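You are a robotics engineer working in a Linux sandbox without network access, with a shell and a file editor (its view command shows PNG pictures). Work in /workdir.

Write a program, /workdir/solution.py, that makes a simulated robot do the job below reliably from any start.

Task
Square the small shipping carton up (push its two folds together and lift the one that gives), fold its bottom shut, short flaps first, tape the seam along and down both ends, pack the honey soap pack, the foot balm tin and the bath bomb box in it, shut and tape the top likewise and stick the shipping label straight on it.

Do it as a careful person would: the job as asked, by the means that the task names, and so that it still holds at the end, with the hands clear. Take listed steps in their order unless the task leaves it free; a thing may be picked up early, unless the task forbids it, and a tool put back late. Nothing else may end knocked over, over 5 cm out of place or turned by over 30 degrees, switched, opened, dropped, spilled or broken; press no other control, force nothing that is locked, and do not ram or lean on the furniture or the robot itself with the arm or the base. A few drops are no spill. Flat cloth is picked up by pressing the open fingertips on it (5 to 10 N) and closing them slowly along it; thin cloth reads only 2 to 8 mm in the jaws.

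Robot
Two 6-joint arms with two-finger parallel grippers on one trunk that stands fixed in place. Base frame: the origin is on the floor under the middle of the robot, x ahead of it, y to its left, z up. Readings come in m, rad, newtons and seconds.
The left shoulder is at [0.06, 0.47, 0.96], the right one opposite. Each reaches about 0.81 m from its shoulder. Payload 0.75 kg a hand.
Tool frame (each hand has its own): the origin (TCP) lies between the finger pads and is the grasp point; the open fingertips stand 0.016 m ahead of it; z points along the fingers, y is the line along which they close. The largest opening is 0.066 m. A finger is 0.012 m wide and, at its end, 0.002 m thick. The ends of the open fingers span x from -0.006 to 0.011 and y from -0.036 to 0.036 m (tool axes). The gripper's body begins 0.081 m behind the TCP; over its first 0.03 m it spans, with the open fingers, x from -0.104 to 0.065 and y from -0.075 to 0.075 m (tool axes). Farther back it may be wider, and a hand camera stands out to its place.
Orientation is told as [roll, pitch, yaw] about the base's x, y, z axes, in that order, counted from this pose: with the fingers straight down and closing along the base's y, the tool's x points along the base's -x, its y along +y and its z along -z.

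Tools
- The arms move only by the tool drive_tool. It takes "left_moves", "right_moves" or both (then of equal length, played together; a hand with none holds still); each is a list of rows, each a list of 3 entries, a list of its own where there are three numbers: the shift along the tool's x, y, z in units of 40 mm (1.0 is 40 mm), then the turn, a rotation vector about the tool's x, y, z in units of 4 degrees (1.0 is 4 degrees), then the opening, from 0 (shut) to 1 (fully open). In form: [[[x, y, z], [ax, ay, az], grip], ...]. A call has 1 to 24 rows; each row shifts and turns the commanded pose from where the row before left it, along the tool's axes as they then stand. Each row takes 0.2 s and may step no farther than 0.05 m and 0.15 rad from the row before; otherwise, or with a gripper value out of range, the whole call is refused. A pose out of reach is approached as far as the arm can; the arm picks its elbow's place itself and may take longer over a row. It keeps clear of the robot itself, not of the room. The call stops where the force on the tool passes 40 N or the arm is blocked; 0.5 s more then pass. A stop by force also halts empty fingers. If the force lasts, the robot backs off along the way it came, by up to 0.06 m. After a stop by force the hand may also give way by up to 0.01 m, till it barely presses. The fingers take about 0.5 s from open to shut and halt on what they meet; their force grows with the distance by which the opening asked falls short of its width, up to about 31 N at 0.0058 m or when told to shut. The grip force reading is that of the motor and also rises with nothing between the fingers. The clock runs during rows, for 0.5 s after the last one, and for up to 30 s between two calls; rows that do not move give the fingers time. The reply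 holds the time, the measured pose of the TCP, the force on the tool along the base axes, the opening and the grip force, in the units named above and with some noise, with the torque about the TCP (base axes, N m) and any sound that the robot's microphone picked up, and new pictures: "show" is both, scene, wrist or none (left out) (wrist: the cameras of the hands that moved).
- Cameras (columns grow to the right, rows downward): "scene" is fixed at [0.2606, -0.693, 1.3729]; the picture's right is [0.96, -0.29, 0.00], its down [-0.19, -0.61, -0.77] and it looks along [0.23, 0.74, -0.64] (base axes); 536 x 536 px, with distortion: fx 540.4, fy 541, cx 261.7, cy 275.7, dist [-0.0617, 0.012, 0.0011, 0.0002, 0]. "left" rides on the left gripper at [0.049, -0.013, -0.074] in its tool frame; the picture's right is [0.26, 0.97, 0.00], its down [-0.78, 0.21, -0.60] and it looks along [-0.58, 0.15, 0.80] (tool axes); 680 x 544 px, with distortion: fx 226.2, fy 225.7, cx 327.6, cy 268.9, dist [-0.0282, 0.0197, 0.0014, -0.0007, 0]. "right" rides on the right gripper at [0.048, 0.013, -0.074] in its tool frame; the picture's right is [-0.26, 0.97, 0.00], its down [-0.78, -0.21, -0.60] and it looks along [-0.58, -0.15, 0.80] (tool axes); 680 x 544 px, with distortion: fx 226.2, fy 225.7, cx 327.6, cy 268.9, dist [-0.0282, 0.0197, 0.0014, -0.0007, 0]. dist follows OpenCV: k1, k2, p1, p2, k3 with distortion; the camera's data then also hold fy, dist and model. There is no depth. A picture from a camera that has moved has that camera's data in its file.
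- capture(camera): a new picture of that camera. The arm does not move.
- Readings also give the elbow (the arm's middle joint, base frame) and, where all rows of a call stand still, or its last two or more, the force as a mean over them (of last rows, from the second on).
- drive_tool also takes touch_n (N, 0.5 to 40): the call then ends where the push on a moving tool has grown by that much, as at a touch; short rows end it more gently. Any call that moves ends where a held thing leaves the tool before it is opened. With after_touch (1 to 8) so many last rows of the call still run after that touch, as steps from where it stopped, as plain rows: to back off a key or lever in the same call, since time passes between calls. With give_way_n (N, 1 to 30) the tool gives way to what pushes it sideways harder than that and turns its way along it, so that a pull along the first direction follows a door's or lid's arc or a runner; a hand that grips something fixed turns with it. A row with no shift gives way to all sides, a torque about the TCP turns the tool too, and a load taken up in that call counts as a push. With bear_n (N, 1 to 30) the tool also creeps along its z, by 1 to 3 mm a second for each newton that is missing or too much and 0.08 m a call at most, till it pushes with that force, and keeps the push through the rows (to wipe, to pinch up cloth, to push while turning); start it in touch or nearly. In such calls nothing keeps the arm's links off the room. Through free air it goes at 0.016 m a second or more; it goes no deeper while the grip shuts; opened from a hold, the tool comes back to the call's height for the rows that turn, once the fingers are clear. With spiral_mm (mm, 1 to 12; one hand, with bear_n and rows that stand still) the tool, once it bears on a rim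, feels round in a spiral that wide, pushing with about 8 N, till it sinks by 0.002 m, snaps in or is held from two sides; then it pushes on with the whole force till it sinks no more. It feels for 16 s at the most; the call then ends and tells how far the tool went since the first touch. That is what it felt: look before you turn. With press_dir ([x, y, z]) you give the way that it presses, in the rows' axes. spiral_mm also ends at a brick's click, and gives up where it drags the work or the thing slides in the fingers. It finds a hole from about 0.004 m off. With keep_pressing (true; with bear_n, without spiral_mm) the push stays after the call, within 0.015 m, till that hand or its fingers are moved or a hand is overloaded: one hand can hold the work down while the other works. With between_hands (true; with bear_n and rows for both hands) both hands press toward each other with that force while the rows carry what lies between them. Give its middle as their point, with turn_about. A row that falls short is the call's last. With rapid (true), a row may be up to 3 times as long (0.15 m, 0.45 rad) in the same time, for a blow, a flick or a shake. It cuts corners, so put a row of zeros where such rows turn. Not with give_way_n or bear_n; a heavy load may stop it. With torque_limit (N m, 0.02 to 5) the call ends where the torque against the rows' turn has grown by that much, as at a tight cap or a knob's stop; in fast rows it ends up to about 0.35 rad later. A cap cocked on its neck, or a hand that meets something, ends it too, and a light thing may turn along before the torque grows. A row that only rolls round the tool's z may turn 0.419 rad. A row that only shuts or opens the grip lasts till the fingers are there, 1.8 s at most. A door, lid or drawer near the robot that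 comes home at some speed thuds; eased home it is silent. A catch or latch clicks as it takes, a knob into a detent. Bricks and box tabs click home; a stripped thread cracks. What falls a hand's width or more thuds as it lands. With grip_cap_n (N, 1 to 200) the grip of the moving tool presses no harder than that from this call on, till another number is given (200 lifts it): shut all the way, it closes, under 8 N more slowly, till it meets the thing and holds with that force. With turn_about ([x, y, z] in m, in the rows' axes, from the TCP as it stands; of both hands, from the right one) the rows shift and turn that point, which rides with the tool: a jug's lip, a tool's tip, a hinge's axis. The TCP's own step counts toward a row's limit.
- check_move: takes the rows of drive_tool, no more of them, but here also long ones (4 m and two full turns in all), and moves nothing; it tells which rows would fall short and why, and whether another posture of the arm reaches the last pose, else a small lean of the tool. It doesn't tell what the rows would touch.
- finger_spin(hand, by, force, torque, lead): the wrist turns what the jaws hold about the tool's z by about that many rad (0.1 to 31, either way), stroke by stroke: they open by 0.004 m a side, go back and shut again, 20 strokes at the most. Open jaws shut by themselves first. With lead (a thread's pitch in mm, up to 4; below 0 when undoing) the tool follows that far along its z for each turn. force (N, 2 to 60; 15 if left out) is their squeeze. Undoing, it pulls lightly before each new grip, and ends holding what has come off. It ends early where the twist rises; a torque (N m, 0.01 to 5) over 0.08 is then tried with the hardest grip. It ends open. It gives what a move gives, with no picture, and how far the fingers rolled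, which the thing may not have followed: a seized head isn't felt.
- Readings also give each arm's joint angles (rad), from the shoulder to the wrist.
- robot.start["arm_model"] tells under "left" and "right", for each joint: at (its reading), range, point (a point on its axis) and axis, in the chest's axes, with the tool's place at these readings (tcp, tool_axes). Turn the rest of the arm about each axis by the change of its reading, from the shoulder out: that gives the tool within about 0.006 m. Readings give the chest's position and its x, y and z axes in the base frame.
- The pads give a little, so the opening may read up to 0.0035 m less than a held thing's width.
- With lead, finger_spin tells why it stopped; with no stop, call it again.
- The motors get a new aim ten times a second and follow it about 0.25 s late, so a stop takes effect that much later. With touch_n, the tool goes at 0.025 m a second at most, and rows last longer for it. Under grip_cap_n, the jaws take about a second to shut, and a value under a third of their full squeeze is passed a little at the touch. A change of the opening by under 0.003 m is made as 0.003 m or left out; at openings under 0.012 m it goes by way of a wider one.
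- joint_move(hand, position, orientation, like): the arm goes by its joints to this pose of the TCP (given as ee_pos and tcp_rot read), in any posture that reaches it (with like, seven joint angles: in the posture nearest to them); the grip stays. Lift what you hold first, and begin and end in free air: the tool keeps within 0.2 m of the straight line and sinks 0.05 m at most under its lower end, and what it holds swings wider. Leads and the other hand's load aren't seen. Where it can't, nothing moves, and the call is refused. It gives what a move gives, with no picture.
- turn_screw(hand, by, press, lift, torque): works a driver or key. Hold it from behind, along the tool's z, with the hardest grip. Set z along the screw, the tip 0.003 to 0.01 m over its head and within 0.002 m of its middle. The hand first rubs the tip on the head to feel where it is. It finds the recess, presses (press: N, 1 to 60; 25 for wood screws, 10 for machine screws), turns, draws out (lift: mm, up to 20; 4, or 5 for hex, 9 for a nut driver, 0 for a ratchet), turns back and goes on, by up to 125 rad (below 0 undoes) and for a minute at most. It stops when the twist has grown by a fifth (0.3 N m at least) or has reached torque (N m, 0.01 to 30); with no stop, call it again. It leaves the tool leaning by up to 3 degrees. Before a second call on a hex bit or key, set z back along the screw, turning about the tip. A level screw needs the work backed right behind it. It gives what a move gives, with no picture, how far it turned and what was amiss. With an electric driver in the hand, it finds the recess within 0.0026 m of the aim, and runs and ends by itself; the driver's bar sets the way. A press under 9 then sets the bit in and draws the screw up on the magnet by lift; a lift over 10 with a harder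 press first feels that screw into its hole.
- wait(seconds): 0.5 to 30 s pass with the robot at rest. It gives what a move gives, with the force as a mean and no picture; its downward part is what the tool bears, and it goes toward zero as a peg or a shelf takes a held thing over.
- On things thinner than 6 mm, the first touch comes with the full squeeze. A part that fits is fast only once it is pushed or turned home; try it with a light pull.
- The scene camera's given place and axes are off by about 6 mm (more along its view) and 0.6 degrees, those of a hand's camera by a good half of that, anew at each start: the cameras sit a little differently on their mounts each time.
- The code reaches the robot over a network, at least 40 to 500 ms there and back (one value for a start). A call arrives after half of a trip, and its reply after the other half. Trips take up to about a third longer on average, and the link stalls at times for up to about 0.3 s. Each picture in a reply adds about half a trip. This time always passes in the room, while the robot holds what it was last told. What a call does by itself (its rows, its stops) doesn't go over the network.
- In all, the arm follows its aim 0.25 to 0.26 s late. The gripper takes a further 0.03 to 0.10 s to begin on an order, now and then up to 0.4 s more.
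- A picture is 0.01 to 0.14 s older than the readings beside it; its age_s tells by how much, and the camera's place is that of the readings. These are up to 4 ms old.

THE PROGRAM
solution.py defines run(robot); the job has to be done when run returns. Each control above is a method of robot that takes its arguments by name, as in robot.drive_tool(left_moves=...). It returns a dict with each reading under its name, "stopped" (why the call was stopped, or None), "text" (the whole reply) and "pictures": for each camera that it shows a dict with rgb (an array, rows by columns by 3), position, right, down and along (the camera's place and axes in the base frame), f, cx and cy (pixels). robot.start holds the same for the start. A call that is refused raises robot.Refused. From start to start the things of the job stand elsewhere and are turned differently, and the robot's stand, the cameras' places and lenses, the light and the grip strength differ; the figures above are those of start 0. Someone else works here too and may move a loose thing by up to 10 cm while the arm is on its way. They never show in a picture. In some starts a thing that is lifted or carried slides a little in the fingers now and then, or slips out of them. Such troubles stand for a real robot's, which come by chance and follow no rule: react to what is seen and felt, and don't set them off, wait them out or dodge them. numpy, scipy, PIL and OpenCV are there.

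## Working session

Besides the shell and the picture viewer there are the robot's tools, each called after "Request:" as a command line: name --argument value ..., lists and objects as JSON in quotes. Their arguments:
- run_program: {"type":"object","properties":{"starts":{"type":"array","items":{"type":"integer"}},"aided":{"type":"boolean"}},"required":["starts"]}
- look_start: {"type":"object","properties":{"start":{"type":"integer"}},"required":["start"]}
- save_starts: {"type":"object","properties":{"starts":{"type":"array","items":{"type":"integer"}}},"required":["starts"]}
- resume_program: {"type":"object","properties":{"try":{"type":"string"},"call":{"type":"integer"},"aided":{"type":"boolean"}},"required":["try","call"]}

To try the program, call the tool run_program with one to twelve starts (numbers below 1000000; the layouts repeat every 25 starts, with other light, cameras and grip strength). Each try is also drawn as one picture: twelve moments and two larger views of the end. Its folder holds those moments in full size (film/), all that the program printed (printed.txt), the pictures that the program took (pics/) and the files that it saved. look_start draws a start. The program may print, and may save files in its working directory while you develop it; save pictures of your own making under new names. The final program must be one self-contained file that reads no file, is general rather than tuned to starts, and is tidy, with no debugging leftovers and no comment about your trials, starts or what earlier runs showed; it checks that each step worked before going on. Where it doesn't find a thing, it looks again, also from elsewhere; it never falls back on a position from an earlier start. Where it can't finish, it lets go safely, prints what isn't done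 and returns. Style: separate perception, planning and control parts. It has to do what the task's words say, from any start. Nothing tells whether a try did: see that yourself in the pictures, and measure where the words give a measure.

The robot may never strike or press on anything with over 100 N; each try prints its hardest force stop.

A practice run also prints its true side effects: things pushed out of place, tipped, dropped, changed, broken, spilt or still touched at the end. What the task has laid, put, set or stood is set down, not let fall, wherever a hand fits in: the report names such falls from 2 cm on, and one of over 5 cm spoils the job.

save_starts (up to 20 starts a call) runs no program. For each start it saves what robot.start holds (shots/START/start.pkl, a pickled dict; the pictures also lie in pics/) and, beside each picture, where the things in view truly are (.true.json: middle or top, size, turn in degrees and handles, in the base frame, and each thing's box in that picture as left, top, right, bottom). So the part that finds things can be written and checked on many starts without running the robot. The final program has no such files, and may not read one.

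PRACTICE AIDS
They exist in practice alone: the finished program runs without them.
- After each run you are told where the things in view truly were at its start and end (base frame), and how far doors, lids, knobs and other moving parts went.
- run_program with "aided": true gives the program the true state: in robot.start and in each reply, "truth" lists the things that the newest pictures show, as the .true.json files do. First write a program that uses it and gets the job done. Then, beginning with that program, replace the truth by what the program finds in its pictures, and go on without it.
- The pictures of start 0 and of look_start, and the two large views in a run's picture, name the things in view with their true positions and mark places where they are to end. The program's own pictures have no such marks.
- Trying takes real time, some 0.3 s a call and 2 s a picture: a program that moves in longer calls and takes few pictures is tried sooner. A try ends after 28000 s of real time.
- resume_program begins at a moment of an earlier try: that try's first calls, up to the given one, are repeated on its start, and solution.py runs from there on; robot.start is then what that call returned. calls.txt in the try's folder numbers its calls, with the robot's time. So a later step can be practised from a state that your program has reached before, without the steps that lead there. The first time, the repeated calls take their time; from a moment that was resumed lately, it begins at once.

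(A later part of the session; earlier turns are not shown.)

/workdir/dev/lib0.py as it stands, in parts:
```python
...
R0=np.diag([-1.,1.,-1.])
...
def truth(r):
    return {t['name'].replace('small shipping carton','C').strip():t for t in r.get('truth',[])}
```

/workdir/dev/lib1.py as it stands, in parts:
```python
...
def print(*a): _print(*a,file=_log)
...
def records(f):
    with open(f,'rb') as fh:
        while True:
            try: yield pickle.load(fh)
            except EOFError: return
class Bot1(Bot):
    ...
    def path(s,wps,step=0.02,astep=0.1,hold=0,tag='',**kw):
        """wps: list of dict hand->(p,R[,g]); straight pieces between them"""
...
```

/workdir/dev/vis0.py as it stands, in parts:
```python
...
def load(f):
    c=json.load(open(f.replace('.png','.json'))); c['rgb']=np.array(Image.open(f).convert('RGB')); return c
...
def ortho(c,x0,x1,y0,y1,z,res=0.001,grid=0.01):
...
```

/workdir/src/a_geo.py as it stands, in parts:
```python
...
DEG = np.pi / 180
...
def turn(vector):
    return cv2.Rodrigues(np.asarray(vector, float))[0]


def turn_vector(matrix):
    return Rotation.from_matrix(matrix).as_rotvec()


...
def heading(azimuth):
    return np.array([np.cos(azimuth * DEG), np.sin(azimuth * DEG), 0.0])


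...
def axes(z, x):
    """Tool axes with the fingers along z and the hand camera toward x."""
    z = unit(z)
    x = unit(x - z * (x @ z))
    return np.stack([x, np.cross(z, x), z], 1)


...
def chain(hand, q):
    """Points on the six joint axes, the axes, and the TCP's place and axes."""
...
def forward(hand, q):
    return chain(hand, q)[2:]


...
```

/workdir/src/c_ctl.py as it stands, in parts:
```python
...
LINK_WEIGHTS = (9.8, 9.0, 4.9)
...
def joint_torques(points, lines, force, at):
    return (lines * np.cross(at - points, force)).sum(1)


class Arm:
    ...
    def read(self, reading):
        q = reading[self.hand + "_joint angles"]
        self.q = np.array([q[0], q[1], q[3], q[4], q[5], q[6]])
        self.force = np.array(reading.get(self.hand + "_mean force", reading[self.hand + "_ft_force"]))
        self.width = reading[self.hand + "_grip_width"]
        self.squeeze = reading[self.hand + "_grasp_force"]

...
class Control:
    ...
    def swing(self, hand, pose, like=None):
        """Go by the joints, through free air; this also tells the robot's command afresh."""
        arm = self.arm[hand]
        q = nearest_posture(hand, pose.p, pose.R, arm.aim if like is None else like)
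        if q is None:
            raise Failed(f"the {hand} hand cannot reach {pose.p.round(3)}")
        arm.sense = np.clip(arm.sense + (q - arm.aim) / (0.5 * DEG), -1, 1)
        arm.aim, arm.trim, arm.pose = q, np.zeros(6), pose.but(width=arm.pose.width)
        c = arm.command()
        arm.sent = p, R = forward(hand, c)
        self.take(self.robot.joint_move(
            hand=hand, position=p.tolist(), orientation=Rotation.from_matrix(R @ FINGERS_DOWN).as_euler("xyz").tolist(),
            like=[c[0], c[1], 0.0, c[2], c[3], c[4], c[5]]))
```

```bash
cd /workdir && cat > src/b_see.py <<'E'
from a_geo import *

# ======================================================================
# Perception: pictures, colours, and solids fitted to their outlines
# ======================================================================

# Hue of each material as (log R/G, log G/B), counted from that of the table top.
HUES = {"table": (0.0, 0.0), "card": (0.34, 0.2), "yellow": (0.36, 0.88), "purple": (0.36, -0.53),
        "grey": (0.15, -0.07), "blue": (-0.27, -0.5), "tape": (0.62, 0.6), "floor": (0.24, 0.0)}
CORNER_SIGNS = np.array([[i, j, k] for i in (-1, 1) for j in (-1, 1) for k in (-1, 1)], float)
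BLOCK_EDGES = np.array([(a, a + bit) for a in range(8) for bit in (1, 2, 4) if not a & bit])


def block(centre, *halves):
    """The eight corners of a block with these half edges."""
    return centre + CORNER_SIGNS @ np.array(halves)


class View:
    """A picture with its camera and the material of each pixel."""

    def __init__(self, picture, table_hue=None):
        self.rgb = np.asarray(picture["rgb"])
        self.position = np.array(picture["position"], float)
        u, _, v = np.linalg.svd(np.array([picture["right"], picture["down"], picture["along"]]).T)
        self.R = u @ v
        self.focal = np.array([picture["f"], picture.get("fy", picture["f"])])
        self.middle = np.array([picture["cx"], picture["cy"]])
        self.lens = np.array(picture.get("dist", np.zeros(5)), float)
        logs = np.log(cv2.GaussianBlur(self.rgb.astype(np.float32), (0, 0), 0.8) + 4)
        hue, light = logs[..., :2] - logs[..., 1:], logs.mean(2)
        green = (hue[..., 0] < -0.01) & (hue[..., 1] > hue[..., 0] + 0.16) & (light > np.log(55))
        self.table_hue = np.median(hue[green], 0) if table_hue is None else table_hue
        self.hue = hue - self.table_hue
        self.light = light - (np.median(light[green]) if green.sum() > 500 else np.log(120))
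        gaps = [(self.hue[..., 0] - a) ** 2 * 2 + (self.hue[..., 1] - b) ** 2 for a, b in HUES.values()]
        self.material = np.argmin(gaps, 0)
        self.dark = (self.light < -0.55) & (self.mask("grey", "floor") | (self.light < -1.2))

    def mask(self, *names):
        return np.isin(self.material, [list(HUES).index(name) for name in names])

    def project(self, points, nudge=None):
        """Pixels of points; nudge shifts and turns the camera in its own axes."""
        local = (points - self.position) @ self.R
        if nudge is not None:
            local = (local - nudge[:3]) @ turn(nudge[3:])
        depth = np.maximum(local[..., 2], 0.01)
        x, y = local[..., 0] / depth, local[..., 1] / depth
        k1, k2, p1, p2, k3 = self.lens
        r2 = np.minimum(x * x + y * y, 4.0)
        gain = 1 + r2 * (k1 + r2 * (k2 + r2 * k3))
        bent = np.stack([x * gain + 2 * p1 * x * y + p2 * (r2 + 2 * x * x),
                         y * gain + 2 * p2 * x * y + p1 * (r2 + 2 * y * y)], -1)
        return bent * self.focal + self.middle

    def rays(self, pixels):
        flat = (np.asarray(pixels, float).reshape(-1, 1, 2) - self.middle) / self.focal
        flat = cv2.undistortPoints(flat, np.eye(3), self.lens)[:, 0]
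        return np.column_stack([flat, np.ones(len(flat))]) @ self.R.T

    def on_level(self, pixels, height):
        rays = self.rays(pixels)
        return self.position + rays * ((height - self.position[2]) / np.minimum(rays[:, 2], -1e-3))[:, None]

    def inside(self, pixels, margin=3):
        return ((pixels > margin) & (pixels < np.array(self.rgb.shape[1::-1]) - 1 - margin)).all(-1)

    def nudge(self, nudge):
        self.position = self.position + self.R @ nudge[:3]
        self.R = self.R @ turn(nudge[3:])

    def shadow_of(self, blocks):
        """The pixels that blocks cover."""
        cover = np.zeros(self.rgb.shape[:2], np.uint8)
        steps = np.linspace(0, 1, 4)[:, None, None]
        for corners in blocks:
            points = (corners[BLOCK_EDGES[:, 0]] * (1 - steps) + corners[BLOCK_EDGES[:, 1]] * steps).reshape(-1, 3)
            points = points[(points - self.position) @ self.R[:, 2] > 0.01]
            if len(points) > 2:
                pixels = np.round(np.clip(self.project(points), -2000, 2000) * 16).astype(np.int32)
                cv2.fillConvexPoly(cover, cv2.convexHull(pixels), 1, shift=4)
        return cover


def sample(image, pixels):
    return cv2.remap(image, pixels[..., 0].astype(np.float32), pixels[..., 1].astype(np.float32),
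                     cv2.INTER_LINEAR, borderMode=cv2.BORDER_REPLICATE)


class Outline:
    """Points on the outline of a group of blocks in one view."""

    def __init__(self, view, blocks, spacing=0.008):
        first, last = blocks[:, BLOCK_EDGES[:, 0]], blocks[:, BLOCK_EDGES[:, 1]]
        counts = (np.linalg.norm(last - first, axis=-1) / spacing).astype(int)
        middles = blocks.mean(1, keepdims=True)
        planes = np.cross(first - view.position, last - view.position)
        sides = np.einsum("bej,bcj->bec", planes, blocks - view.position)
        on_rim = (sides.min(2) > -1e-10) | (sides.max(2) < 1e-10)
        which, edge = np.nonzero(on_rim & (counts > 0))
        n = counts[which, edge]
        self.share = ((np.arange(n.sum()) - np.repeat(n.cumsum() - n, n) + 0.5) / np.repeat(n, n))[:, None]
        self.which, self.ends = np.repeat(which, n), BLOCK_EDGES[np.repeat(edge, n)]
        points = self.points(blocks)
        self.pixels = view.project(points)
        away = np.repeat((planes * np.sign(((first - middles) * planes).sum(-1))[..., None])[which, edge], n, 0)
        away = np.repeat((-planes * np.sign(sides.sum(2))[..., None])[which, edge], n, 0)
        along = view.project(points + 0.002 * (blocks[self.which, self.ends[:, 1]] - blocks[self.which, self.ends[:, 0]])) - self.pixels
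        self.normal = along[:, ::-1] * (1, -1) / (np.linalg.norm(along, axis=1, keepdims=True) + 1e-12)
        outward = view.project(points + 0.001 * away / (np.linalg.norm(away, axis=1, keepdims=True) + 1e-12)) - self.pixels
        self.normal *= np.sign((outward * self.normal).sum(1))[:, None]
        free = view.inside(self.pixels) & ((points - view.position) @ view.R[:, 2] > 0.02)
        if free.any():
            beyond = self.pixels[:, None] + np.array([2.0, 4.5])[:, None] * self.normal[:, None]
            free &= sample(view.shadow_of(blocks), beyond).max(1) == 0
        self.keep(free)

    def points(self, blocks):
        return blocks[self.which, self.ends[:, 0]] * (1 - self.share) + blocks[self.which, self.ends[:, 1]] * self.share

    def keep(self, chosen):
        for name in ("share", "which", "ends", "pixels", "normal"):
            setattr(self, name, getattr(self, name)[chosen])

    def match(self, view, body, hidden, reach):
        """Move the points to the nearest edge of the body mask; how many could have been seen."""
        if not len(self.pixels):
            return 0
        offsets = np.arange(-reach - 4, reach + 5)
        pixels = self.pixels[:, None] + offsets[:, None] * self.normal[:, None]
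        profile, blind = sample(body, pixels), np.maximum(sample(hidden, pixels), ~view.inside(pixels, 1))
        windows = np.lib.stride_tricks.sliding_window_view
        contrast = windows(profile, 9, 1) @ np.array([0, 1, 1, 0.5, 0, -0.5, -1, -1, 0]) / 2.5
        contrast *= windows(blind, 9, 1)[..., 6:].min(2) < 0.5
        best = (contrast * (1 - 0.5 * np.abs(offsets[4:-4]) / (reach + 1))).argmax(1)
        index = np.arange(len(best))
        crossing = windows(profile, 9, 1)[index, best][:, 2:7].sum(1) - 2.5
        self.pixels = self.pixels + (offsets[4:-4][best] + crossing)[:, None] * self.normal
        open_to_view = blind[:, reach + 1:reach + 8].mean(1) < 0.5
        self.keep(contrast[index, best] > 0.55)
        return open_to_view.sum()
E
python3 - <<'E'
import re
s=open('/workdir/src/b_see.py').read()
s=s.replace("        middles = blocks.mean(1, keepdims=True)\n","")
s=s.replace("        away = np.repeat((planes * np.sign(((first - middles) * planes).sum(-1))[..., None])[which, edge], n, 0)\n","")
open('/workdir/src/b_see.py','w').write(s)
E
cat > /tmp/v3.py <<'E'
import sys,pickle; sys.path.insert(0,'/workdir/dev')
from lib3 import *
from b_see import *
from builtins import print
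from PIL import Image
import time
TH=0.0035
def carton(c,d,h,theta,fl=np.zeros(8),gap=0.0035,FL=0.076):
    n=np.cross(d,h); e=np.cos(theta*DEG)*d+np.sin(theta*DEG)*n
    B=[]
    for k,(al,ot,L,H) in enumerate(((d,-e*0.075,0.11,0.0505),(-d,e*0.075,0.11,0.0505),(e,d*0.11,0.075,0.047),(-e,-d*0.11,0.075,0.047))):
        out=np.cross(h,al); m=c+ot+out*TH/2
        B.append(block(m,al*L,h*H,out*TH/2))
        for j,s in enumerate((-1,1)):
            a=fl[k+4*j]*DEG; f=np.cos(a)*s*h-np.sin(a)*out
            B.append(block(m+s*h*H+f*FL/2,al*(L-gap),f*FL/2,np.cross(al,f)*TH/2))
    return np.array(B)
def world(T):
    c=np.array(T['C']['centre']); d=heading(T['C']['yaw']); h=np.cross(Z,d); c[2]=0.7435
    e=np.cos(2*DEG)*d+np.sin(2*DEG)*Z
    out=[(carton(c+0.075*e,d,h,2.0),('card',))]
    for n,k in (('honey soap pack',('yellow',)),('bath bomb box',('purple',)),('shipping label',('white',))):
        t=T[n]; a=heading(t['yaw']); s=np.array(t['size'])/2
        if n=='shipping label': s[2]=0.0001
        out.append((block(np.array(t['centre']),a*s[0],np.cross(Z,a)*s[1],Z*s[2])[None],k))
    return out
def pnp(v,W):
    M=[]
    for B,k in W:
        m=(v.mask('grey')&(v.light>-0.1)) if k==('white',) else v.mask(*k)&~v.dark
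        M.append(cv2.GaussianBlur(m.astype(np.float32),(0,0),0.8))
    hid=v.dark.astype(np.float32); tot=np.zeros(6)
    for reach in (25,20,12,8,5,3,3):
        O=[]
        for (B,k),m in zip(W,M):
            o=Outline(v,B); o.match(v,m,hid*(k!=('white',)),reach); O.append((o.points(B),o.pixels,o.normal))
        P,U,N=[np.concatenate(x) for x in zip(*O)]
        f=lambda x:((v.project(P,x)-U)*N).sum(1)
        r=f(np.zeros(6)); J=np.array([(f(np.eye(6)[i]*1e-4)-r)/1e-4 for i in range(6)]).T
        x=np.zeros(6); pr=np.array([100,100,100,15,15,15.])
        for it in range(5):
            w=1/(1+((r+J@x)/(0.25*reach))**2); H=J.T@(J*w[:,None])+np.diag(pr**2)
            x=-np.linalg.solve(H,J.T@(w*r)+pr**2*tot)
        v.nudge(x); tot+=x
    return tot,H,r+J@x,U
if __name__=='__main__':
  res={}
  for s in (2,4,20):
    T0,out=pickle.load(open(f'/workdir/runs/053_start{s}/cal.pkl','rb'))
    T=truth({'truth':T0}); W=world(T); ims=[]; hue={}
    if s==2: print(T['shipping label'])
    for o in out:
        v=View(o[2]); p0,R0=v.position.copy(),v.R.copy()
        x,H,r,U=pnp(v,W); sd=np.sqrt(np.diag(np.linalg.inv(H)))
        res.setdefault((s,o[0]),[]).append((o[1],p0,R0,v.position,v.R,H,r))
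        if s==2: print(o[0],(x[:3]*1e3).round(1),(x[3:]/DEG).round(2),len(r),np.median(np.abs(r)).round(2),(sd[:3]*1e3).round(1))
        im=v.rgb.copy()
        for B,k in W:
            for u in Outline(v,B).pixels: im[int(round(u[1])),int(round(u[0]))]=(255,0,0)
        if o[0]!='scene': ims.append(im)
    if s==2: ims=ims[::11]; Image.fromarray(np.vstack([np.hstack(ims[i:i+2]) for i in (0,2)])).save('/tmp/a.png')
  pickle.dump(res,open('/tmp/pnp.pkl','wb'))
E
cd /tmp && time python3 /tmp/v3.py
```

```text
{'name': 'shipping label', 'centre': [0.585, 0.125, 0.815], 'size': [0.076, 0.114, 0.0], 'yaw': -90.0, 'tilt': 0, 'foot_top_z': [0.814, 0.816]}
scene [-5.4 -0.1  3.8] [ 0.14  0.51 -0.37] 360 0.41 [5.3 6.1 0.7]
left [ 3.6 -1.  -4.4] [-1.03 -1.03 -0.21] 199 0.37 [0.5 0.7 0.4]
left [-5.8  3.9 -6.2] [-0.48  0.29  0.02] 137 0.22 [1.9 1.7 0.4]
left [ 0.5  2.4 -7.3] [-0.37 -0.9  -0.45] 177 0.4 [1.2 1.8 0.3]
left [ 1.4  1.1 -5.8] [-0.02 -0.95 -0.29] 224 0.39 [0.8 0.6 0.2]
left [-3.2  1.8 -5.7] [-0.09 -0.34 -0.2 ] 136 0.25 [1.7 0.7 0.6]
left [-5.   1.5 -7. ] [0.77 0.21 0.08] 256 0.38 [0.7 0.5 0.2]
left [-0.3  0.6 -7.4] [ 0.55 -0.02  0.19] 207 0.48 [0.9 0.6 0.3]
left [-3.7  0.7 -9.2] [0.4  0.43 0.5 ] 230 0.47 [1.4 0.7 0.4]
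left [ 4.   5.8 -5.5] [ 0.83 -0.28  0.51] 214 0.35 [1.2 1.5 1. ]
left [-2.4  0.1 -9.1] [-0.51 -0.35 -0.27] 224 0.33 [1.  1.  0.5]
left [-7.2  2.7 -5.4] [ 0.06  0.36 -0.63] 248 0.45 [1.1 0.7 0.4]
left [-0.8 -1.4 -7.9] [-1.05 -0.45  0.1 ] 170 0.29 [1.4 1.3 0.5]
left [-3.4  0.7 -5.6] [-0.79 -0.11  0.02] 113 0.22 [2.  1.2 0.8]
left [-2.7  4.4 -6.8] [-0.55  0.39  0.49] 230 0.42 [2.3 1.2 0.6]
left [ 0.   2.5 -7.3] [-0.36  0.59  0.41] 211 0.41 [1.6 2.5 0.9]
left [-0.3  3.8 -7.5] [0.06 0.53 0.54] 240 0.33 [0.7 1.1 0.7]
left [ 1.5  4.2 -8.1] [-0.19  0.18  0.77] 217 0.34 [1.  1.6 0.6]
left [ 9.5 -3.3 -9.6] [-0.55 -0.73  0.15] 188 0.31 [1.2 1.  0.5]
left [ 0.   6.8 -2.3] [-0.18 -0.09  0.17] 226 0.41 [1.  1.1 0.8]
left [-5.5  1.3 -5.6] [-0.93  0.13  0.19] 182 0.38 [1.2 1.4 0.9]
left [ -2.   -0.4 -13.3] [-0.46 -0.51 -0.38] 134 0.18 [2.2 1.7 2.8]
left [ 0.2  0.3 -9.1] [0.35 0.26 0.12] 299 0.51 [0.9 0.7 0.3]
right [-4.2  1.3 -1.1] [0.81 1.54 1.  ] 215 0.35 [0.9 1.6 1. ]
right [-0.2  4.6  1.3] [ 1.99 -0.03  0.02] 152 0.3 [2.2 1.9 1. ]
right [1.  8.3 2.3] [ 2.01 -0.97 -1.22] 240 0.47 [1.3 2.  0.7]
right [1.6 3.5 2.4] [-0.66 -2.02 -1.14] 245 0.29 [1.4 2.  1. ]
right [-1.2  4.3  3.5] [-0.86 -1.75 -1.15] 170 0.31 [1.7 1.5 0.7]
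right [-1.7  1.6  6.3] [-1.43 -1.5  -1.3 ] 104 0.32 [3.2 2.3 1.8]
right [0.9 1.6 1.1] [-1.07 -2.15 -0.07] 229 0.37 [0.7 1.  0.7]
right [-4.7  4.  -1.6] [1.07 1.2  1.3 ] 262 0.66 [1.7 1.4 0.7]
right [2.4 5.2 2.5] [1.33 0.97 1.26] 258 0.65 [1.9 1.9 0.5]
right [-0.1  3.9  3.5] [0.39 0.84 2.02] 229 0.39 [2.2 1.9 0.8]
right [-0.8  4.8  4.1] [-0.84  1.14  1.44] 227 0.65 [2.1 2.  1.1]
right [-2.1 -3.6  2.6] [-2.52  1.03  1.12] 300 0.45 [1.9 1.6 0.5]
right [6.3 3.7 0.4] [0.41 1.18 2.23] 180 0.3 [1.  1.2 0.6]
right [ 1.6 -3.5 -6.3] [ 1.7  -1.27  0.85] 230 0.47 [0.8 0.9 0.5]
right [ 2.6  7.4 -0.7] [ 2.   -1.65 -1.2 ] 212 0.37 [1.9 1.9 1.2]
right [-3.7 -4.   1.2] [-2.87 -1.42 -0.37] 225 0.47 [1.8 1.2 0.4]
right [ 3.1 10.7  6. ] [-1.85 -0.62  0.49] 243 0.47 [3.1 1.5 0.5]
right [7.6 4.8 3.4] [-0.81  0.93  1.47] 277 0.49 [1.1 1.1 0.6]
right [ 2.7  3.2 -0.4] [ 1.92 -1.31 -0.44] 146 0.33 [2.8 2.3 2.2]
right [ 4.3 -0.1  3.2] [-0.44 -2.66  0.47] 245 0.59 [0.9 1.1 0.7]
right [-2.2 -0.7  1.8] [-2.24 -0.03  1.23] 244 0.51 [2.3 1.5 1.1]
right [-3.1  1.3  2.1] [-2.    0.85  1.4 ] 211 0.64 [1.8 1.6 1.3]
real	0m21.575s
user	0m20.936s
sys	0m0.540s
```

View /tmp/a.png

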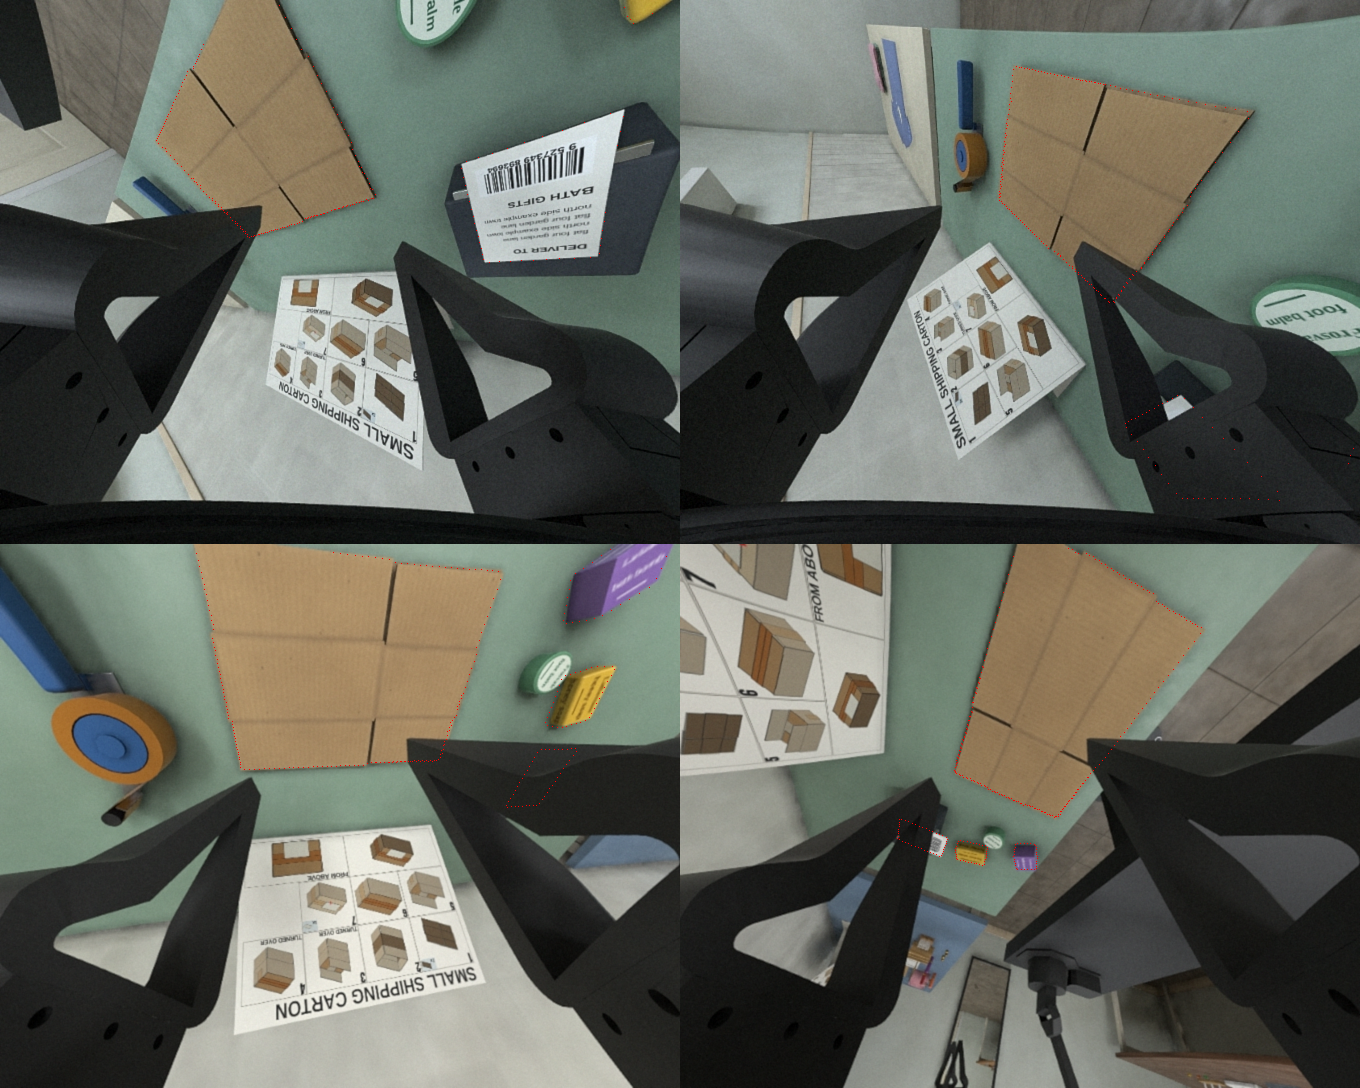

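```bash
cd /tmp && cat > /tmp/v4.py <<'E'
import sys,pickle; sys.path.insert(0,'/workdir/dev')
from lib3 import *
from builtins import print
np.set_printoptions(precision=2,suppress=True,linewidth=200)
res=pickle.load(open('/tmp/pnp.pkl','rb'))
def grav(h,q):
    points,lines,p,R=chain(h,q); masses=(points[2],points[3],p-0.11*R[:,2]-0.01*R[:,0])
    return sum(joint_torques(points,lines,-w*Z,at)*(np.arange(6)<n) for w,at,n in zip(LINK_WEIGHTS,masses,(2,3,6)))
for (s,h),D in res.items():
    if h=='scene': continue
    # mount
    M=[]
    for q,p0,R0,*_ in D:
        p,R=forward(h,q); M.append(np.r_[R.T@(p0-p)*1e3,turn_vector(R.T@R0)/DEG])
    M=np.array(M)
    print(s,h,'mount',M.mean(0),'sd',M.std(0))
    def pred(x,d,mode):
        q,p0,R0,pt,Rt,H,r=d; g=grav(h,q)
        dq=x[:6].copy()
        if 'c' in mode: dq=dq+x[12:18]*g
        if 'b' in mode: dq=dq+x[18:24]*np.tanh(g/0.05)
        if 's' in mode: dq=dq+x[24:30]*np.sin(q)+x[30:36]*np.cos(q)
        p,R=forward(h,q); p1,R1=forward(h,q+dq*DEG)
        pc=p1+R1@(R.T@(p0-p)+x[6:9]*1e-3); Rc=R1@turn(x[9:12]*DEG)@R.T@R0
        return np.r_[Rt.T@(pc-pt),turn_vector(Rt.T@Rc)],p1-p,turn_vector(R1@R.T)
    for mode in ('','c','cb','cs'):
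        sig=np.r_[[3]*6,[3]*3,[0.4]*3,[1]*6,[1]*6,[1]*12]
        f=lambda x:np.concatenate([np.linalg.cholesky(d[5]).T@pred(x,d,mode)[0] for d in D]+[x/sig*2])
        o=least_squares(f,np.zeros(36)); x=o.x
        E=np.array([pred(x,d,mode)[0] for d in D]); px=np.sqrt(np.mean([e@d[5]@e/len(d[6]) for e,d in zip(E,D)]))
        print('  ',mode.ljust(2),'px %.2f'%px,'res mm',(E[:,:3]*1e3).std(0),'deg',(E[:,3:]/DEG).std(0),'off',x[:6],'mnt',x[6:12],'c' in mode and x[12:18],'b' in mode and x[18:24])
        if mode=='c':
            P=np.array([pred(x,d,mode)[1] for d in D])*1e3; print('       tcp err mean',P.mean(0),'sd',P.std(0))
        if mode=='cs': print('        ',x[24:30],x[30:36])
E
python3 /tmp/v4.py
```

```text
2 left mount [ 48.53 -13.23 -74.76 -31.18 -24.    72.34] sd [0.59 0.88 0.51 0.15 0.16 0.18]
      px 0.57 res mm [3.41 2.23 1.95] deg [0.31 0.44 0.17] off [-0.03 -0.24  0.24  0.53 -0.53 -0.31] mnt [ 2.24 -2.16 -4.92 -0.21 -0.08  0.12] False False
   c  px 0.56 res mm [3.52 2.28 1.98] deg [0.32 0.46 0.16] off [-0.06 -0.55  1.75  0.6  -0.52 -0.37] mnt [ 2.01 -2.29 -4.02 -0.23 -0.06  0.11] [-0.    0.02 -0.33  0.38  0.24  1.04] False
       tcp err mean [-0.53  0.42  2.29] sd [1.31 1.07 0.89]
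   cb px 0.55 res mm [3.53 2.29 1.98] deg [0.32 0.47 0.16] off [-0.07 -0.6   1.78  0.61 -0.52 -0.38] mnt [ 1.88 -2.27 -3.79 -0.23 -0.05  0.13] [-0.    0.03 -0.37  0.53  0.53 -0.02] [ 0.   -0.07  0.2  -0.02 -0.06  0.14]
   cs px 0.50 res mm [3.41 2.38 2.02] deg [0.33 0.45 0.16] off [ 0.34 -2.14  1.38  0.58 -0.51 -0.41] mnt [ 2.18 -2.25 -4.11 -0.21 -0.11  0.04] [-0.    0.11 -0.13  0.05  0.25  0.7 ] False
         [-0.17  0.57 -0.53 -0.02  0.29  0.  ] [-0.5   0.69 -0.77  0.02  0.01 -0.01]
2 right mount [ 48.58  13.   -74.3  -25.74 -33.45 100.82] sd [1.   1.03 0.52 0.1  0.11 0.08]
      px 0.36 res mm [2.99 3.11 1.63] deg [0.4  0.34 0.21] off [-0.86 -0.05 -0.14  2.07  1.15 -0.65] mnt [-4.03 -1.3   1.73  0.21 -0.14  0.  ] False False
   c  px 0.35 res mm [3.03 3.17 1.66] deg [0.41 0.34 0.22] off [-0.86 -0.12 -0.27  2.07  1.15 -0.65] mnt [-4.02 -1.25  2.08  0.21 -0.14  0.01] [ 0.   -0.    0.04  0.18 -0.16 -1.08] False
       tcp err mean [-0.14 -0.26  1.94] sd [3.97 2.51 1.89]
   cb px 0.34 res mm [3.01 3.15 1.63] deg [0.4  0.34 0.2 ] off [-0.85 -0.05 -0.39  2.05  1.15 -0.65] mnt [-3.84 -1.23  1.92  0.21 -0.16  0.01] [-0.   -0.01  0.08  0.43 -0.46 -0.01] [-0.   -0.01 -0.04 -0.04  0.03 -0.25]
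   cs px 0.33 res mm [2.98 2.98 1.63] deg [0.38 0.34 0.19] off [-1.41  0.82 -0.63  2.05  1.15 -0.61] mnt [-4.01 -1.32  1.83  0.2  -0.14  0.01] [-0.   -0.07  0.12  0.32 -0.27 -0.66] False
         [ 0.32  0.42 -0.32  0.06  0.24 -0.03] [ 0.5  -0.3  -0.08 -0.    0.03  0.01]
4 left mount [ 48.5  -12.89 -74.4  -31.18 -24.03  72.45] sd [0.36 0.57 0.41 0.07 0.07 0.08]
      px 1.05 res mm [3.67 3.03 1.89] deg [0.4  0.47 0.4 ] off [-0.36 -0.27 -0.01  2.67 -1.23  2.87] mnt [-0.29  2.35 -0.61  0.23 -0.04 -0.21] False False
   c  px 0.97 res mm [3.84 3.02 1.71] deg [0.42 0.47 0.37] off [-0.41 -1.36  1.15  2.79 -1.25  2.81] mnt [-0.58  2.57  2.46  0.22 -0.04 -0.17] [-0.    0.05 -0.14  1.33  0.07 -0.45] False
       tcp err mean [0.47 0.18 8.27] sd [4.71 3.06 3.4 ]
   cb px 0.95 res mm [3.74 2.97 1.68] deg [0.41 0.44 0.38] off [-0.42 -1.16  0.76  2.81 -1.24  2.8 ] mnt [-0.51  2.58  2.17  0.22 -0.06 -0.16] [ 0.    0.05 -0.08  1.55  0.67 -0.06] [-0.   -0.13  0.08 -0.08 -0.16 -0.1 ]
   cs px 0.83 res mm [3.78 3.06 1.8 ] deg [0.43 0.44 0.39] off [-0.41  3.26 -1.83  2.77 -1.19  2.91] mnt [-0.75  2.57  1.98  0.25 -0.01 -0.16] [-0.   -0.17  0.39  0.2  -0.32  0.1 ] False
         [ 0.23 -0.19  0.65 -0.27  0.29  0.14] [-0.36 -2.84 -0.18  0.02 -0.1   0.06]
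4 right mount [ 48.52  12.94 -74.55 -25.7  -33.43 100.85] sd [0.68 0.9  0.4  0.07 0.09 0.08]
      px 0.48 res mm [3.57 3.12 1.41] deg [0.4  0.4  0.26] off [ 0.45  0.37 -0.46 -1.66  0.66  3.52] mnt [ 1.03  0.53  1.81 -0.05  0.08 -0.03] False False
   c  px 0.44 res mm [3.63 3.13 1.42] deg [0.4  0.4  0.26] off [ 0.47  0.87 -0.46 -1.68  0.66  3.49] mnt [ 1.54  0.04 -0.05 -0.12  0.03  0.04] [ 0.   -0.02 -0.05 -0.77 -0.19 -0.25] False
       tcp err mean [ 3.07 -0.31 -1.58] sd [1.58 1.37 1.5 ]
   cb px 0.39 res mm [3.54 3.08 1.4 ] deg [0.38 0.39 0.25] off [ 0.5   0.73 -0.28 -1.69  0.65  3.52] mnt [ 1.43  0.04  0.27 -0.1   0.05  0.05] [-0.   -0.02 -0.07  0.97 -0.12  0.01] [-0.    0.08 -0.03 -0.2  -0.   -0.05]
   cs px 0.38 res mm [3.61 3.15 1.41] deg [0.39 0.41 0.27] off [ 0.17  1.18  0.07 -1.64  0.65  3.48] mnt [ 1.38  0.03  0.27 -0.12  0.05  0.06] [ 0.   -0.04 -0.16 -0.71  0.19 -0.3 ] False
         [-0.06  0.09 -0.01 -0.24 -0.05 -0.06] [ 0.39 -0.26  0.11 -0.02  0.03 -0.09]
20 left mount [ 48.56 -12.96 -74.89 -31.13 -24.03  72.35] sd [0.4  0.54 0.45 0.17 0.16 0.12]
      px 1.04 res mm [5.14 3.64 3.9 ] deg [0.47 0.56 0.5 ] off [ 1.47 -0.27  0.13 -1.94 -2.29 -0.49] mnt [-0.1   0.67 -6.15  0.49 -0.18 -0.05] False False
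   c  px 0.80 res mm [5.2  3.62 3.97] deg [0.48 0.63 0.48] off [ 1.39 -2.12  3.5  -1.71 -2.25 -0.64] mnt [ 0.2   0.69 -2.93  0.47 -0.22  0.01] [ 0.    0.12 -0.63  1.39 -0.14  2.26] False
       tcp err mean [-9.32 -4.4   5.79] sd [4.66 5.39 4.37]
   cb px 0.79 res mm [5.18 3.6  3.99] deg [0.47 0.65 0.49] off [ 1.41 -1.8   3.27 -1.75 -2.27 -0.61] mnt [ 0.12  0.42 -3.65  0.44 -0.2   0.  ] [ 0.    0.12 -0.69  1.13 -0.45 -0.02] [-0.   -0.2   0.36 -0.    0.08  0.36]
   cs px 0.69 res mm [5.14 3.84 3.93] deg [0.48 0.62 0.55] off [ 1.17  3.    2.39 -1.74 -2.23 -0.52] mnt [-0.5   0.58 -4.83  0.48 -0.14  0.01] [-0.   -0.22 -0.86  0.01 -0.16  1.91] False
         [ 0.48  1.04  1.61 -0.07  0.43  0.23] [-0.33 -2.52  0.26 -0.04 -0.08  0.11]
20 right mount [ 48.8   12.94 -74.19 -25.7  -33.42 100.77] sd [1.3  0.87 0.51 0.12 0.1  0.09]
      px 0.96 res mm [5.4  4.87 2.27] deg [0.67 0.63 0.33] off [ 1.62  0.17  0.07 -3.58 -1.23 -0.9 ] mnt [-3.83 -1.46  3.   -0.04  0.18  0.05] False False
   c  px 0.81 res mm [5.01 4.51 1.92] deg [0.6  0.56 0.35] off [ 1.67 -0.81  0.01 -3.61 -1.25 -0.83] mnt [-4.89 -1.74  5.5  -0.09  0.34  0.05] [ 0.    0.06  0.1   1.29  0.27 -0.76] False
       tcp err mean [-2.61  1.57  1.22] sd [4.38 3.15 4.05]
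   cb px 0.80 res mm [5.06 4.51 1.91] deg [0.6  0.57 0.35] off [ 1.66 -0.7   0.11 -3.61 -1.24 -0.82] mnt [-4.85 -1.7   5.48 -0.09  0.33  0.04] [ 0.    0.05  0.07  1.24 -0.52  0.02] [ 0.   -0.08  0.01  0.01  0.09 -0.24]
   cs px 0.65 res mm [5.06 4.44 1.81] deg [0.53 0.6  0.4 ] off [ 1.79 -0.56  0.75 -3.62 -1.28 -0.77] mnt [-5.12 -1.87  7.38 -0.11  0.33  0.04] [ 0.    0.03 -0.06  0.96  0.25  0.58] False
         [ 0.36  0.26  0.34 -0.04 -0.06 -0.01] [-0.35 -0.66 -0.03  0.02  0.04  0.09]
```

```bash
cd /tmp && cat > /tmp/v5.py <<'E'
import sys,pickle; sys.path.insert(0,'/workdir/dev')
from lib3 import *
from builtins import print
np.set_printoptions(precision=1,suppress=True,linewidth=200)
off=np.array([-0.86,-0.05,-0.14,2.07,1.15,-0.65])*DEG
for run in ('051','052'):
  for r in records(f'/workdir/runs/{run}_start2/data.pkl'):
    g=truth(r[2]).get('blue tape gun')
    if not g: continue
    q=r[2]['right_joint angles']; q=np.array([q[0],q[1],*q[3:]])
    o=f"{r[0]:6s}{r[2]['time']:.0f}"
    for d in (0*off,off):
        p,R=forward('right',q+d); c=R.T@(np.array(g['centre'])-p)*1e3; h=R.T@(np.array(g['handles'][0])-p)*1e3
        o+=f"  c{c} h{h}"
    print(o,np.round(r[2]['right_ft_force']),round(r[2]['right_grip_width']*1e3))
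E
python3 /tmp/v5.py
```

```text
swing 318  c[ 53.3 -18.1 112.8] h[-40.5  -1.3 112.8]  c[ 56.1 -13.8 114.1] h[-37.4   5.1 113.9] [-0. -1.  1.] 66
      320  c[ 54.1 -17.   34.8] h[-39.7   0.2  34.6]  c[ 56.5 -17.   35.9] h[-36.7   2.9  35.7] [0. 0. 2.] 46
      321  c[ 54.6 -18.8  -6.4] h[-39.1  -1.2  -6.4]  c[ 56.8 -20.8  -5.4] h[-36.3  -0.2  -5.3] [ 1. -1.  1.] 46
      323  c[ 53.9 -18.5  -6.3] h[-39.9  -0.2  -6.6]  c[ 56.2 -20.5  -5.3] h[-37.1   0.7  -5.4] [-0.  1.  8.] 22
      326  c[ 56.3 -17.4  14.1] h[-29.6  -1.5 -21.2]  c[ 58.6 -17.3  15.4] h[-27.1  -0.4 -20.1] [ 1. -0. -6.] 22
      330  c[ 53.7 -20.2  28.1] h[-20.8  -1.8 -28. ]  c[ 56.3 -16.8  29.8] h[-18.2  -0.1 -26.8] [ 1.  0. -5.] 22
swing 334  c[ 51.8 -18.1  29.3] h[-21.2  -4.2 -29.9]  c[ 52.2 -19.1  31.9] h[-21.1  -2.5 -26.4] [-2. -0. -6.] 22
      338  c[ 51.8 -17.9  26. ] h[-20.8  -4.7 -33.6]  c[ 51.7 -19.   29.8] h[-21.4  -3.5 -28.7] [-4. -3. -6.] 22
      340  c[ 49.1 -18.8  24.6] h[-23.5  -4.6 -34.6]  c[ 52.1 -19.8  29.5] h[-21.5  -3.4 -28. ] [ 1. -0. -3.] 22
in    343  c[ 49.6 -20.1  25.6] h[-22.7  -4.2 -34.7]  c[ 52.8 -20.7  29.9] h[-20.5  -2.5 -28.6] [ 8.  0. -3.] 22
in    344  c[ 48.7 -23.9  24.9] h[-22.9  -3.  -34.4]  c[ 51.8 -24.5  29. ] h[-20.6  -1.3 -28.5] [ 9. -1. -4.] 23
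in    345  c[ 49.  -25.4  25.3] h[-21.9  -1.5 -33.9]  c[ 52.1 -26.   29.3] h[-19.5   0.2 -28. ] [ 9. -1. -3.] 23
up    347  c[ 48.9 -25.   25.7] h[-21.6  -0.4 -33.7]  c[ 51.7 -25.8  29.8] h[-19.5   1.1 -27.7] [ 5. -2. -5.] 23
up    348  c[ 48.4 -25.8  25. ] h[-21.1  -1.3 -34.1]  c[ 51.1 -26.7  29.1] h[-19.1   0.1 -28.1] [ 5. -3. -6.] 23
up    349  c[ 48.2 -25.6  25.2] h[-20.8  -0.1 -34.2]  c[ 50.7 -26.6  29.3] h[-19.    1.1 -28.2] [ 5. -2. -6.] 23
over  350  c[ 48.3 -25.5  25.2] h[-20.9   0.1 -33.7]  c[ 50.7 -26.7  29.5] h[-19.2   1.1 -27.6] [-1. -3. -6.] 23
over  352  c[ 51.4 -20.4  26.5] h[-19.8  -4.7 -33.5]  c[ 53.3 -21.8  31. ] h[-18.6  -3.9 -27.6] [-3. -0. -4.] 22
over  354  c[ 51.8 -19.5  27.3] h[-20.2  -4.  -33.3]  c[ 53.8 -20.9  31.6] h[-18.9  -3.  -27.6] [ 6.  2. -3.] 22
over  355  c[ 52.  -18.7  27.1] h[-19.5  -5.5 -33.1]  c[ 53.8 -19.6  30.9] h[-18.3  -4.  -28. ] [3. 2. 5.] 22
over  358  c[ 52.6 -19.   27.1] h[-19.5  -5.6 -32.4]  c[ 54.  -19.6  30.4] h[-18.5  -3.7 -27.9] [3. 1. 5.] 22
over  360  c[ 54.5 -19.1  28.7] h[-18.2  -5.9 -31.4]  c[ 54.8 -19.3  31.5] h[-18.   -3.5 -27.8] [3. 0. 6.] 22
over  361  c[ 55.  -20.3  28.5] h[-18.4  -7.4 -30.5]  c[ 55.2 -20.5  31.2] h[-18.3  -5.  -27.1] [3. 1. 5.] 22
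swing 362  c[ 54.9 -20.1  29. ] h[-17.8  -6.8 -31. ]  c[ 55.1 -20.3  31.7] h[-17.7  -4.3 -27.6] [3. 0. 5.] 22
left  365  c[ 54.3 -19.4  28.4] h[-18.6  -6.9 -31.4]  c[ 54.4 -19.6  31.1] h[-18.5  -4.4 -28. ] [3. 1. 5.] 22
top   366  c[ 54.1 -19.4  28.1] h[-19.2  -6.9 -31.1]  c[ 54.1 -19.6  30.7] h[-19.2  -4.4 -27.9] [3. 2. 5.] 22
top   369  c[ 55.9 -20.5  28.7] h[-17.3  -7.6 -30.5]  c[ 54.  -20.1  30.7] h[-18.7  -4.4 -28.6] [3. 1. 5.] 22
top   372  c[ 58.3 -22.   29.1] h[-15.8  -8.5 -29. ]  c[ 54.7 -20.9  30.6] h[-18.4  -4.7 -28. ] [2. 0. 7.] 22
top   374  c[ 59.1 -20.8  29.5] h[-15.3  -7.6 -28.3]  c[ 54.8 -19.2  30.9] h[-18.3  -3.4 -27.8] [2. 0. 6.] 22
top   376  c[ 58.6 -22.8  28.9] h[-15.6  -9.2 -29.1]  c[ 53.8 -20.7  30.2] h[-18.9  -4.6 -29. ] [2. 1. 6.] 22
top   377  c[ 58.4 -22.4  29.2] h[-15.7  -9.  -28.9]  c[ 53.3 -20.   30.4] h[-19.3  -4.2 -29. ] [2. 2. 7.] 22
top   378  c[ 60.4 -22.9  29.2] h[-15.2  -9.7 -28.1]  c[ 55.2 -20.3  30.4] h[-18.9  -4.7 -28.3] [ 1. -0.  7.] 22
fork  380  c[ 60.4 -22.9  29.3] h[-15.3  -9.6 -28.1]  c[ 55.2 -20.3  30.5] h[-18.9  -4.6 -28.3] [1. 1. 5.] 22
fork  382  c[ 60.4 -22.9  29.3] h[-15.3  -9.6 -28.1]  c[ 55.2 -20.3  30.5] h[-18.9  -4.6 -28.3] [ 1. -1.  6.] 22
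edge  386  c[ 64.7 -24.1  29.8] h[-11.7 -10.8 -24.2]  c[ 55.1 -20.5  29. ] h[-18.9  -5.4 -27.7] [-1. -1. -2.] 22
edge  390  c[ 68.6 -22.3  31.7] h[ -8.9  -8.6 -20.9]  c[ 57.2 -19.8  29.7] h[-17.7  -4.7 -26.2] [ 0. -3. -1.] 22
edge  393  c[ 69.5 -22.2  32.4] h[ -8.   -6.9 -20.1]  c[ 57.2 -20.6  29.7] h[-17.5  -4.  -26.3] [ 1. -2.  2.] 22
edge  394  c[ 69.3 -23.4  31.6] h[ -7.8  -6.4 -19.7]  c[ 56.9 -21.4  29.1] h[-17.5  -3.3 -25.8] [-1.  3.  4.] 22
edge  396  c[ 69.4 -24.5  31.3] h[ -8.4  -6.2 -19.5]  c[ 56.9 -22.3  28.8] h[-18.1  -2.9 -25.5] [-1.  2.  4.] 22
edge  397  c[ 69.4 -24.5  31.9] h[ -8.6  -5.8 -19.1]  c[ 56.9 -22.3  29.5] h[-18.4  -2.4 -25.1] [-0.  3.  3.] 22
edge  398  c[ 69.1 -24.3  32. ] h[ -8.5  -5.6 -19.8]  c[ 56.5 -22.1  29.6] h[-18.2  -2.2 -25.7] [-1.  3.  2.] 22
down  400  c[ 68.8 -26.9  30. ] h[ -8.6  -3.6 -19.9]  c[ 56.2 -24.6  27.6] h[-18.4  -0.1 -25.9] [-1.  0.  5.] 23
down  401  c[ 67.  -29.9  29.7] h[ -9.4  -2.6 -19.7]  c[ 54.4 -27.3  27.2] h[-19.2   1.  -25.7] [-1.  1.  6.] 23
down  402  c[ 66.8 -31.2  28.6] h[ -9.6  -2.  -19.3]  c[ 54.1 -28.6  26.1] h[-19.5   1.7 -25.4] [-1.  2.  8.] 24
down  403  c[ 65.7 -34.7  27.5] h[ -9.9  -1.9 -18.8]  c[ 53.  -31.8  25. ] h[-19.9   1.9 -24.9] [0. 2. 7.] 25
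down  404  c[ 65.6 -36.8  27.4] h[-10.   -0.4 -18.1]  c[ 52.8 -33.8  24.9] h[-20.    3.6 -24.2] [1. 1. 7.] 26
down  405  c[ 64.7 -38.4  26.9] h[ -9.9   0.1 -17.7]  c[ 51.9 -35.3  24.4] h[-20.    4.2 -23.9] [-0.  1.  7.] 26
down  406  c[ 64.3 -41.1  24.5] h[-10.4   0.4 -17.2]  c[ 51.4 -37.9  22. ] h[-20.5   4.6 -23.4] [-1.  3.  9.] 28
down  408  c[ 64.6 -41.7  24.9] h[ -9.9   1.9 -16.8]  c[ 51.7 -38.4  22.4] h[-20.2   6.1 -23. ] [-0.  2. 11.] 28
cut   410  c[ 63.7 -42.   25.4] h[-10.    1.1 -17. ]  c[ 51.  -39.   22.4] h[-20.    4.9 -23.6] [ 1. -2.  7.] 28
cut   411  c[ 61.8 -44.8  23.7] h[-11.9  -1.9 -18. ]  c[ 50.2 -40.   21.7] h[-20.8   3.9 -23.5] [-1.  1. 10.] 28
cut   413  c[ 60.2 -44.5  22.1] h[-12.7  -1.5 -19.6]  c[ 49.8 -39.1  20.9] h[-20.4   5.1 -24. ] [ 1.  0. 10.] 28
cut   414  c[ 58.4 -45.4  20.6] h[-15.4  -2.4 -20.7]  c[ 49.4 -39.6  20.2] h[-21.8   4.9 -24. ] [ 1. -0. 10.] 28
cut   416  c[ 58.  -45.3  21.4] h[-15.   -2.7 -20.9]  c[ 49.2 -40.   20.7] h[-21.3   4.2 -24.4] [ 2. -1.  6.] 28
cut   417  c[ 67.  -21.9  30.9] h[-10.1 -14.6 -24.1]  c[ 58.8 -17.4  30.3] h[-16.1  -8.5 -27.4] [-0. -3. -4.] 22
cut   420  c[ 65.1 -20.1  29.5] h[-11.7 -14.  -26.1]  c[ 58.5 -17.   29.7] h[-16.4  -8.9 -28.1] [-0.  0. -5.] 22
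cut   422  c[ 65.4 -21.7  30.1] h[-11.4 -14.3 -25.8]  c[ 58.8 -18.6  30.4] h[-16.2  -9.2 -27.8] [ 0.  0. -5.] 22
```

```bash
cd /workdir
cat > /tmp/v6.py <<'E'
import sys,pickle,json; sys.path.insert(0,'/workdir/dev')
from lib3 import *
from b_see import *
from builtins import print
from PIL import Image
import vis0
ims=[]
for s in range(25):
    st=pickle.load(open(f'/workdir/shots/{s}/start.pkl','rb'))
    T={}
    for cam in ('scene','left','right'):
        for t in json.load(open(f'/workdir/shots/{s}/pics/000_{cam}.true.json'))['things']: T[t['name']]=t
    def f(n):
        t=T.get(n); return '%.2f %5.2f %4d'%(t['centre'][0],t['centre'][1],t['yaw']) if t else ' '*15
    i=T['small shipping carton inside']; 
    print('%2d'%s,'|'.join(f(n) for n in('small shipping carton','honey soap pack','foot balm tin','bath bomb box','shipping label','blue tape gun')))
    c=st['pictures']['scene']
    im=vis0.ortho(c,0.1,0.9,-0.75,0.4,0.74,res=0.003,grid=0)
    for x in (0.2,0.3,0.4,0.5,0.6,0.7,0.8):
        for y in np.arange(-0.7,0.41,0.1): cv2.circle(im,(int((0.4-y)/0.003),int((0.9-x)/0.003)),1,(255,255,0) if abs(y)>0.01 else (255,0,0),-1)
    cv2.putText(im,str(s),(2,14),0,0.5,(255,0,0),2); ims.append(im)
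Image.fromarray(np.vstack([np.hstack(ims[i:i+5]) for i in range(0,25,5)])).save('/tmp/a.png')
E
cd /tmp; python3 /tmp/v6.py
```

```text
 0 0.49 -0.07  -96|0.42  0.13 -180|0.59  0.11  -70|0.51  0.26   99|0.62  0.24  -98|               
 1                |0.48  0.14 -164|0.45  0.01   46|0.36  0.07  100|0.58  0.07  -90|               
 2 0.45 -0.14  -90|0.46  0.18   15|0.43  0.09  -16|0.33  0.10  121|0.58  0.12  -90|               
 3 0.49 -0.17  -86|0.43  0.17  175|0.31  0.03   12|0.42  0.02  128|0.64  0.10  -63|0.51 -0.56   -4
 4 0.44 -0.17  -83|0.43  0.20   27|0.61 -0.06  176|0.45  0.02 -149|0.56  0.11 -102|0.55 -0.60    5
 5 0.42 -0.25 -110|0.48 -0.08   -1|0.42  0.12  -98|0.36 -0.03   17|0.57  0.05 -107|               
 6 0.39 -0.25  -65|0.41  0.12  -91|0.58 -0.13 -105|0.40 -0.06 -100|0.60  0.06  -99|0.49 -0.59   -2
 7 0.39 -0.24  -84|0.35 -0.01  -73|0.44  0.14  -98|0.45  0.04   22|0.57  0.09  -87|0.50 -0.56  -12
 8 0.44 -0.22  -99|0.46  0.15  117|0.53 -0.02  -78|0.34  0.00  -60|0.58  0.12  -87|0.61 -0.62    4
 9 0.51 -0.16 -112|0.46  0.25  117|0.48  0.04  -75|0.56  0.24  146|0.60  0.08  -68|               
10 0.35 -0.21  -77|0.28  0.10   72|0.55 -0.17  134|0.39  0.11   51|0.49  0.05  -93|0.42 -0.63    7
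11 0.31 -0.14  -69|0.30  0.19   66|0.41  0.07   78|0.40  0.17  129|0.54  0.13  -87|               
12                |0.39  0.11    3|0.34  0.03   69|0.37  0.18  -86|0.58  0.12  -90|               
13                |0.40  0.27  -20|0.38  0.04  147|0.48  0.06   40|0.54  0.21  -93|               
14 0.34 -0.18  -91|0.34  0.20   47|0.53 -0.03  -90|0.36  0.01 -120|0.55  0.10  -72|0.49 -0.54    5
15 0.51 -0.15  -95|0.47  0.20  155|0.49  0.04   83|0.32  0.09   85|0.58  0.12  -90|               
16 0.38 -0.18  -75|0.38  0.15   56|0.40  0.01   31|0.57 -0.17   -1|0.56  0.20 -126|0.50 -0.48   20
17 0.38 -0.08 -105|0.41  0.22  -53|0.56  0.06    4|0.28  0.13  -89|0.53  0.17  -91|               
18 0.45 -0.27  -23|0.42  0.13  119|0.37 -0.07 -134|0.38  0.04   95|0.57 -0.02 -101|               
19 0.42 -0.15 -103|0.43  0.23 -160|0.28  0.18 -169|0.35  0.08   51|0.54  0.07 -104|               
20 0.48 -0.14  -91|0.51  0.23  -38|0.50  0.09   97|0.41  0.11  -94|0.64  0.17  -94|               
21 0.48 -0.09  -72|0.49  0.23   92|0.58  0.12  -29|0.45  0.12  -85|0.62  0.24  -80|               
22 0.36 -0.25  -73|0.30  0.17 -173|0.42  0.17  135|0.33  0.01  -98|0.53  0.00  -93|               
23                |0.32  0.06   82|0.44  0.11  151|0.41 -0.08   15|0.51 -0.09  -77|0.43 -0.57    8
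24 0.49 -0.10  -90|0.47  0.21  178|0.47  0.29  -18|0.58  0.07   89|0.64  0.17  -90|               
```

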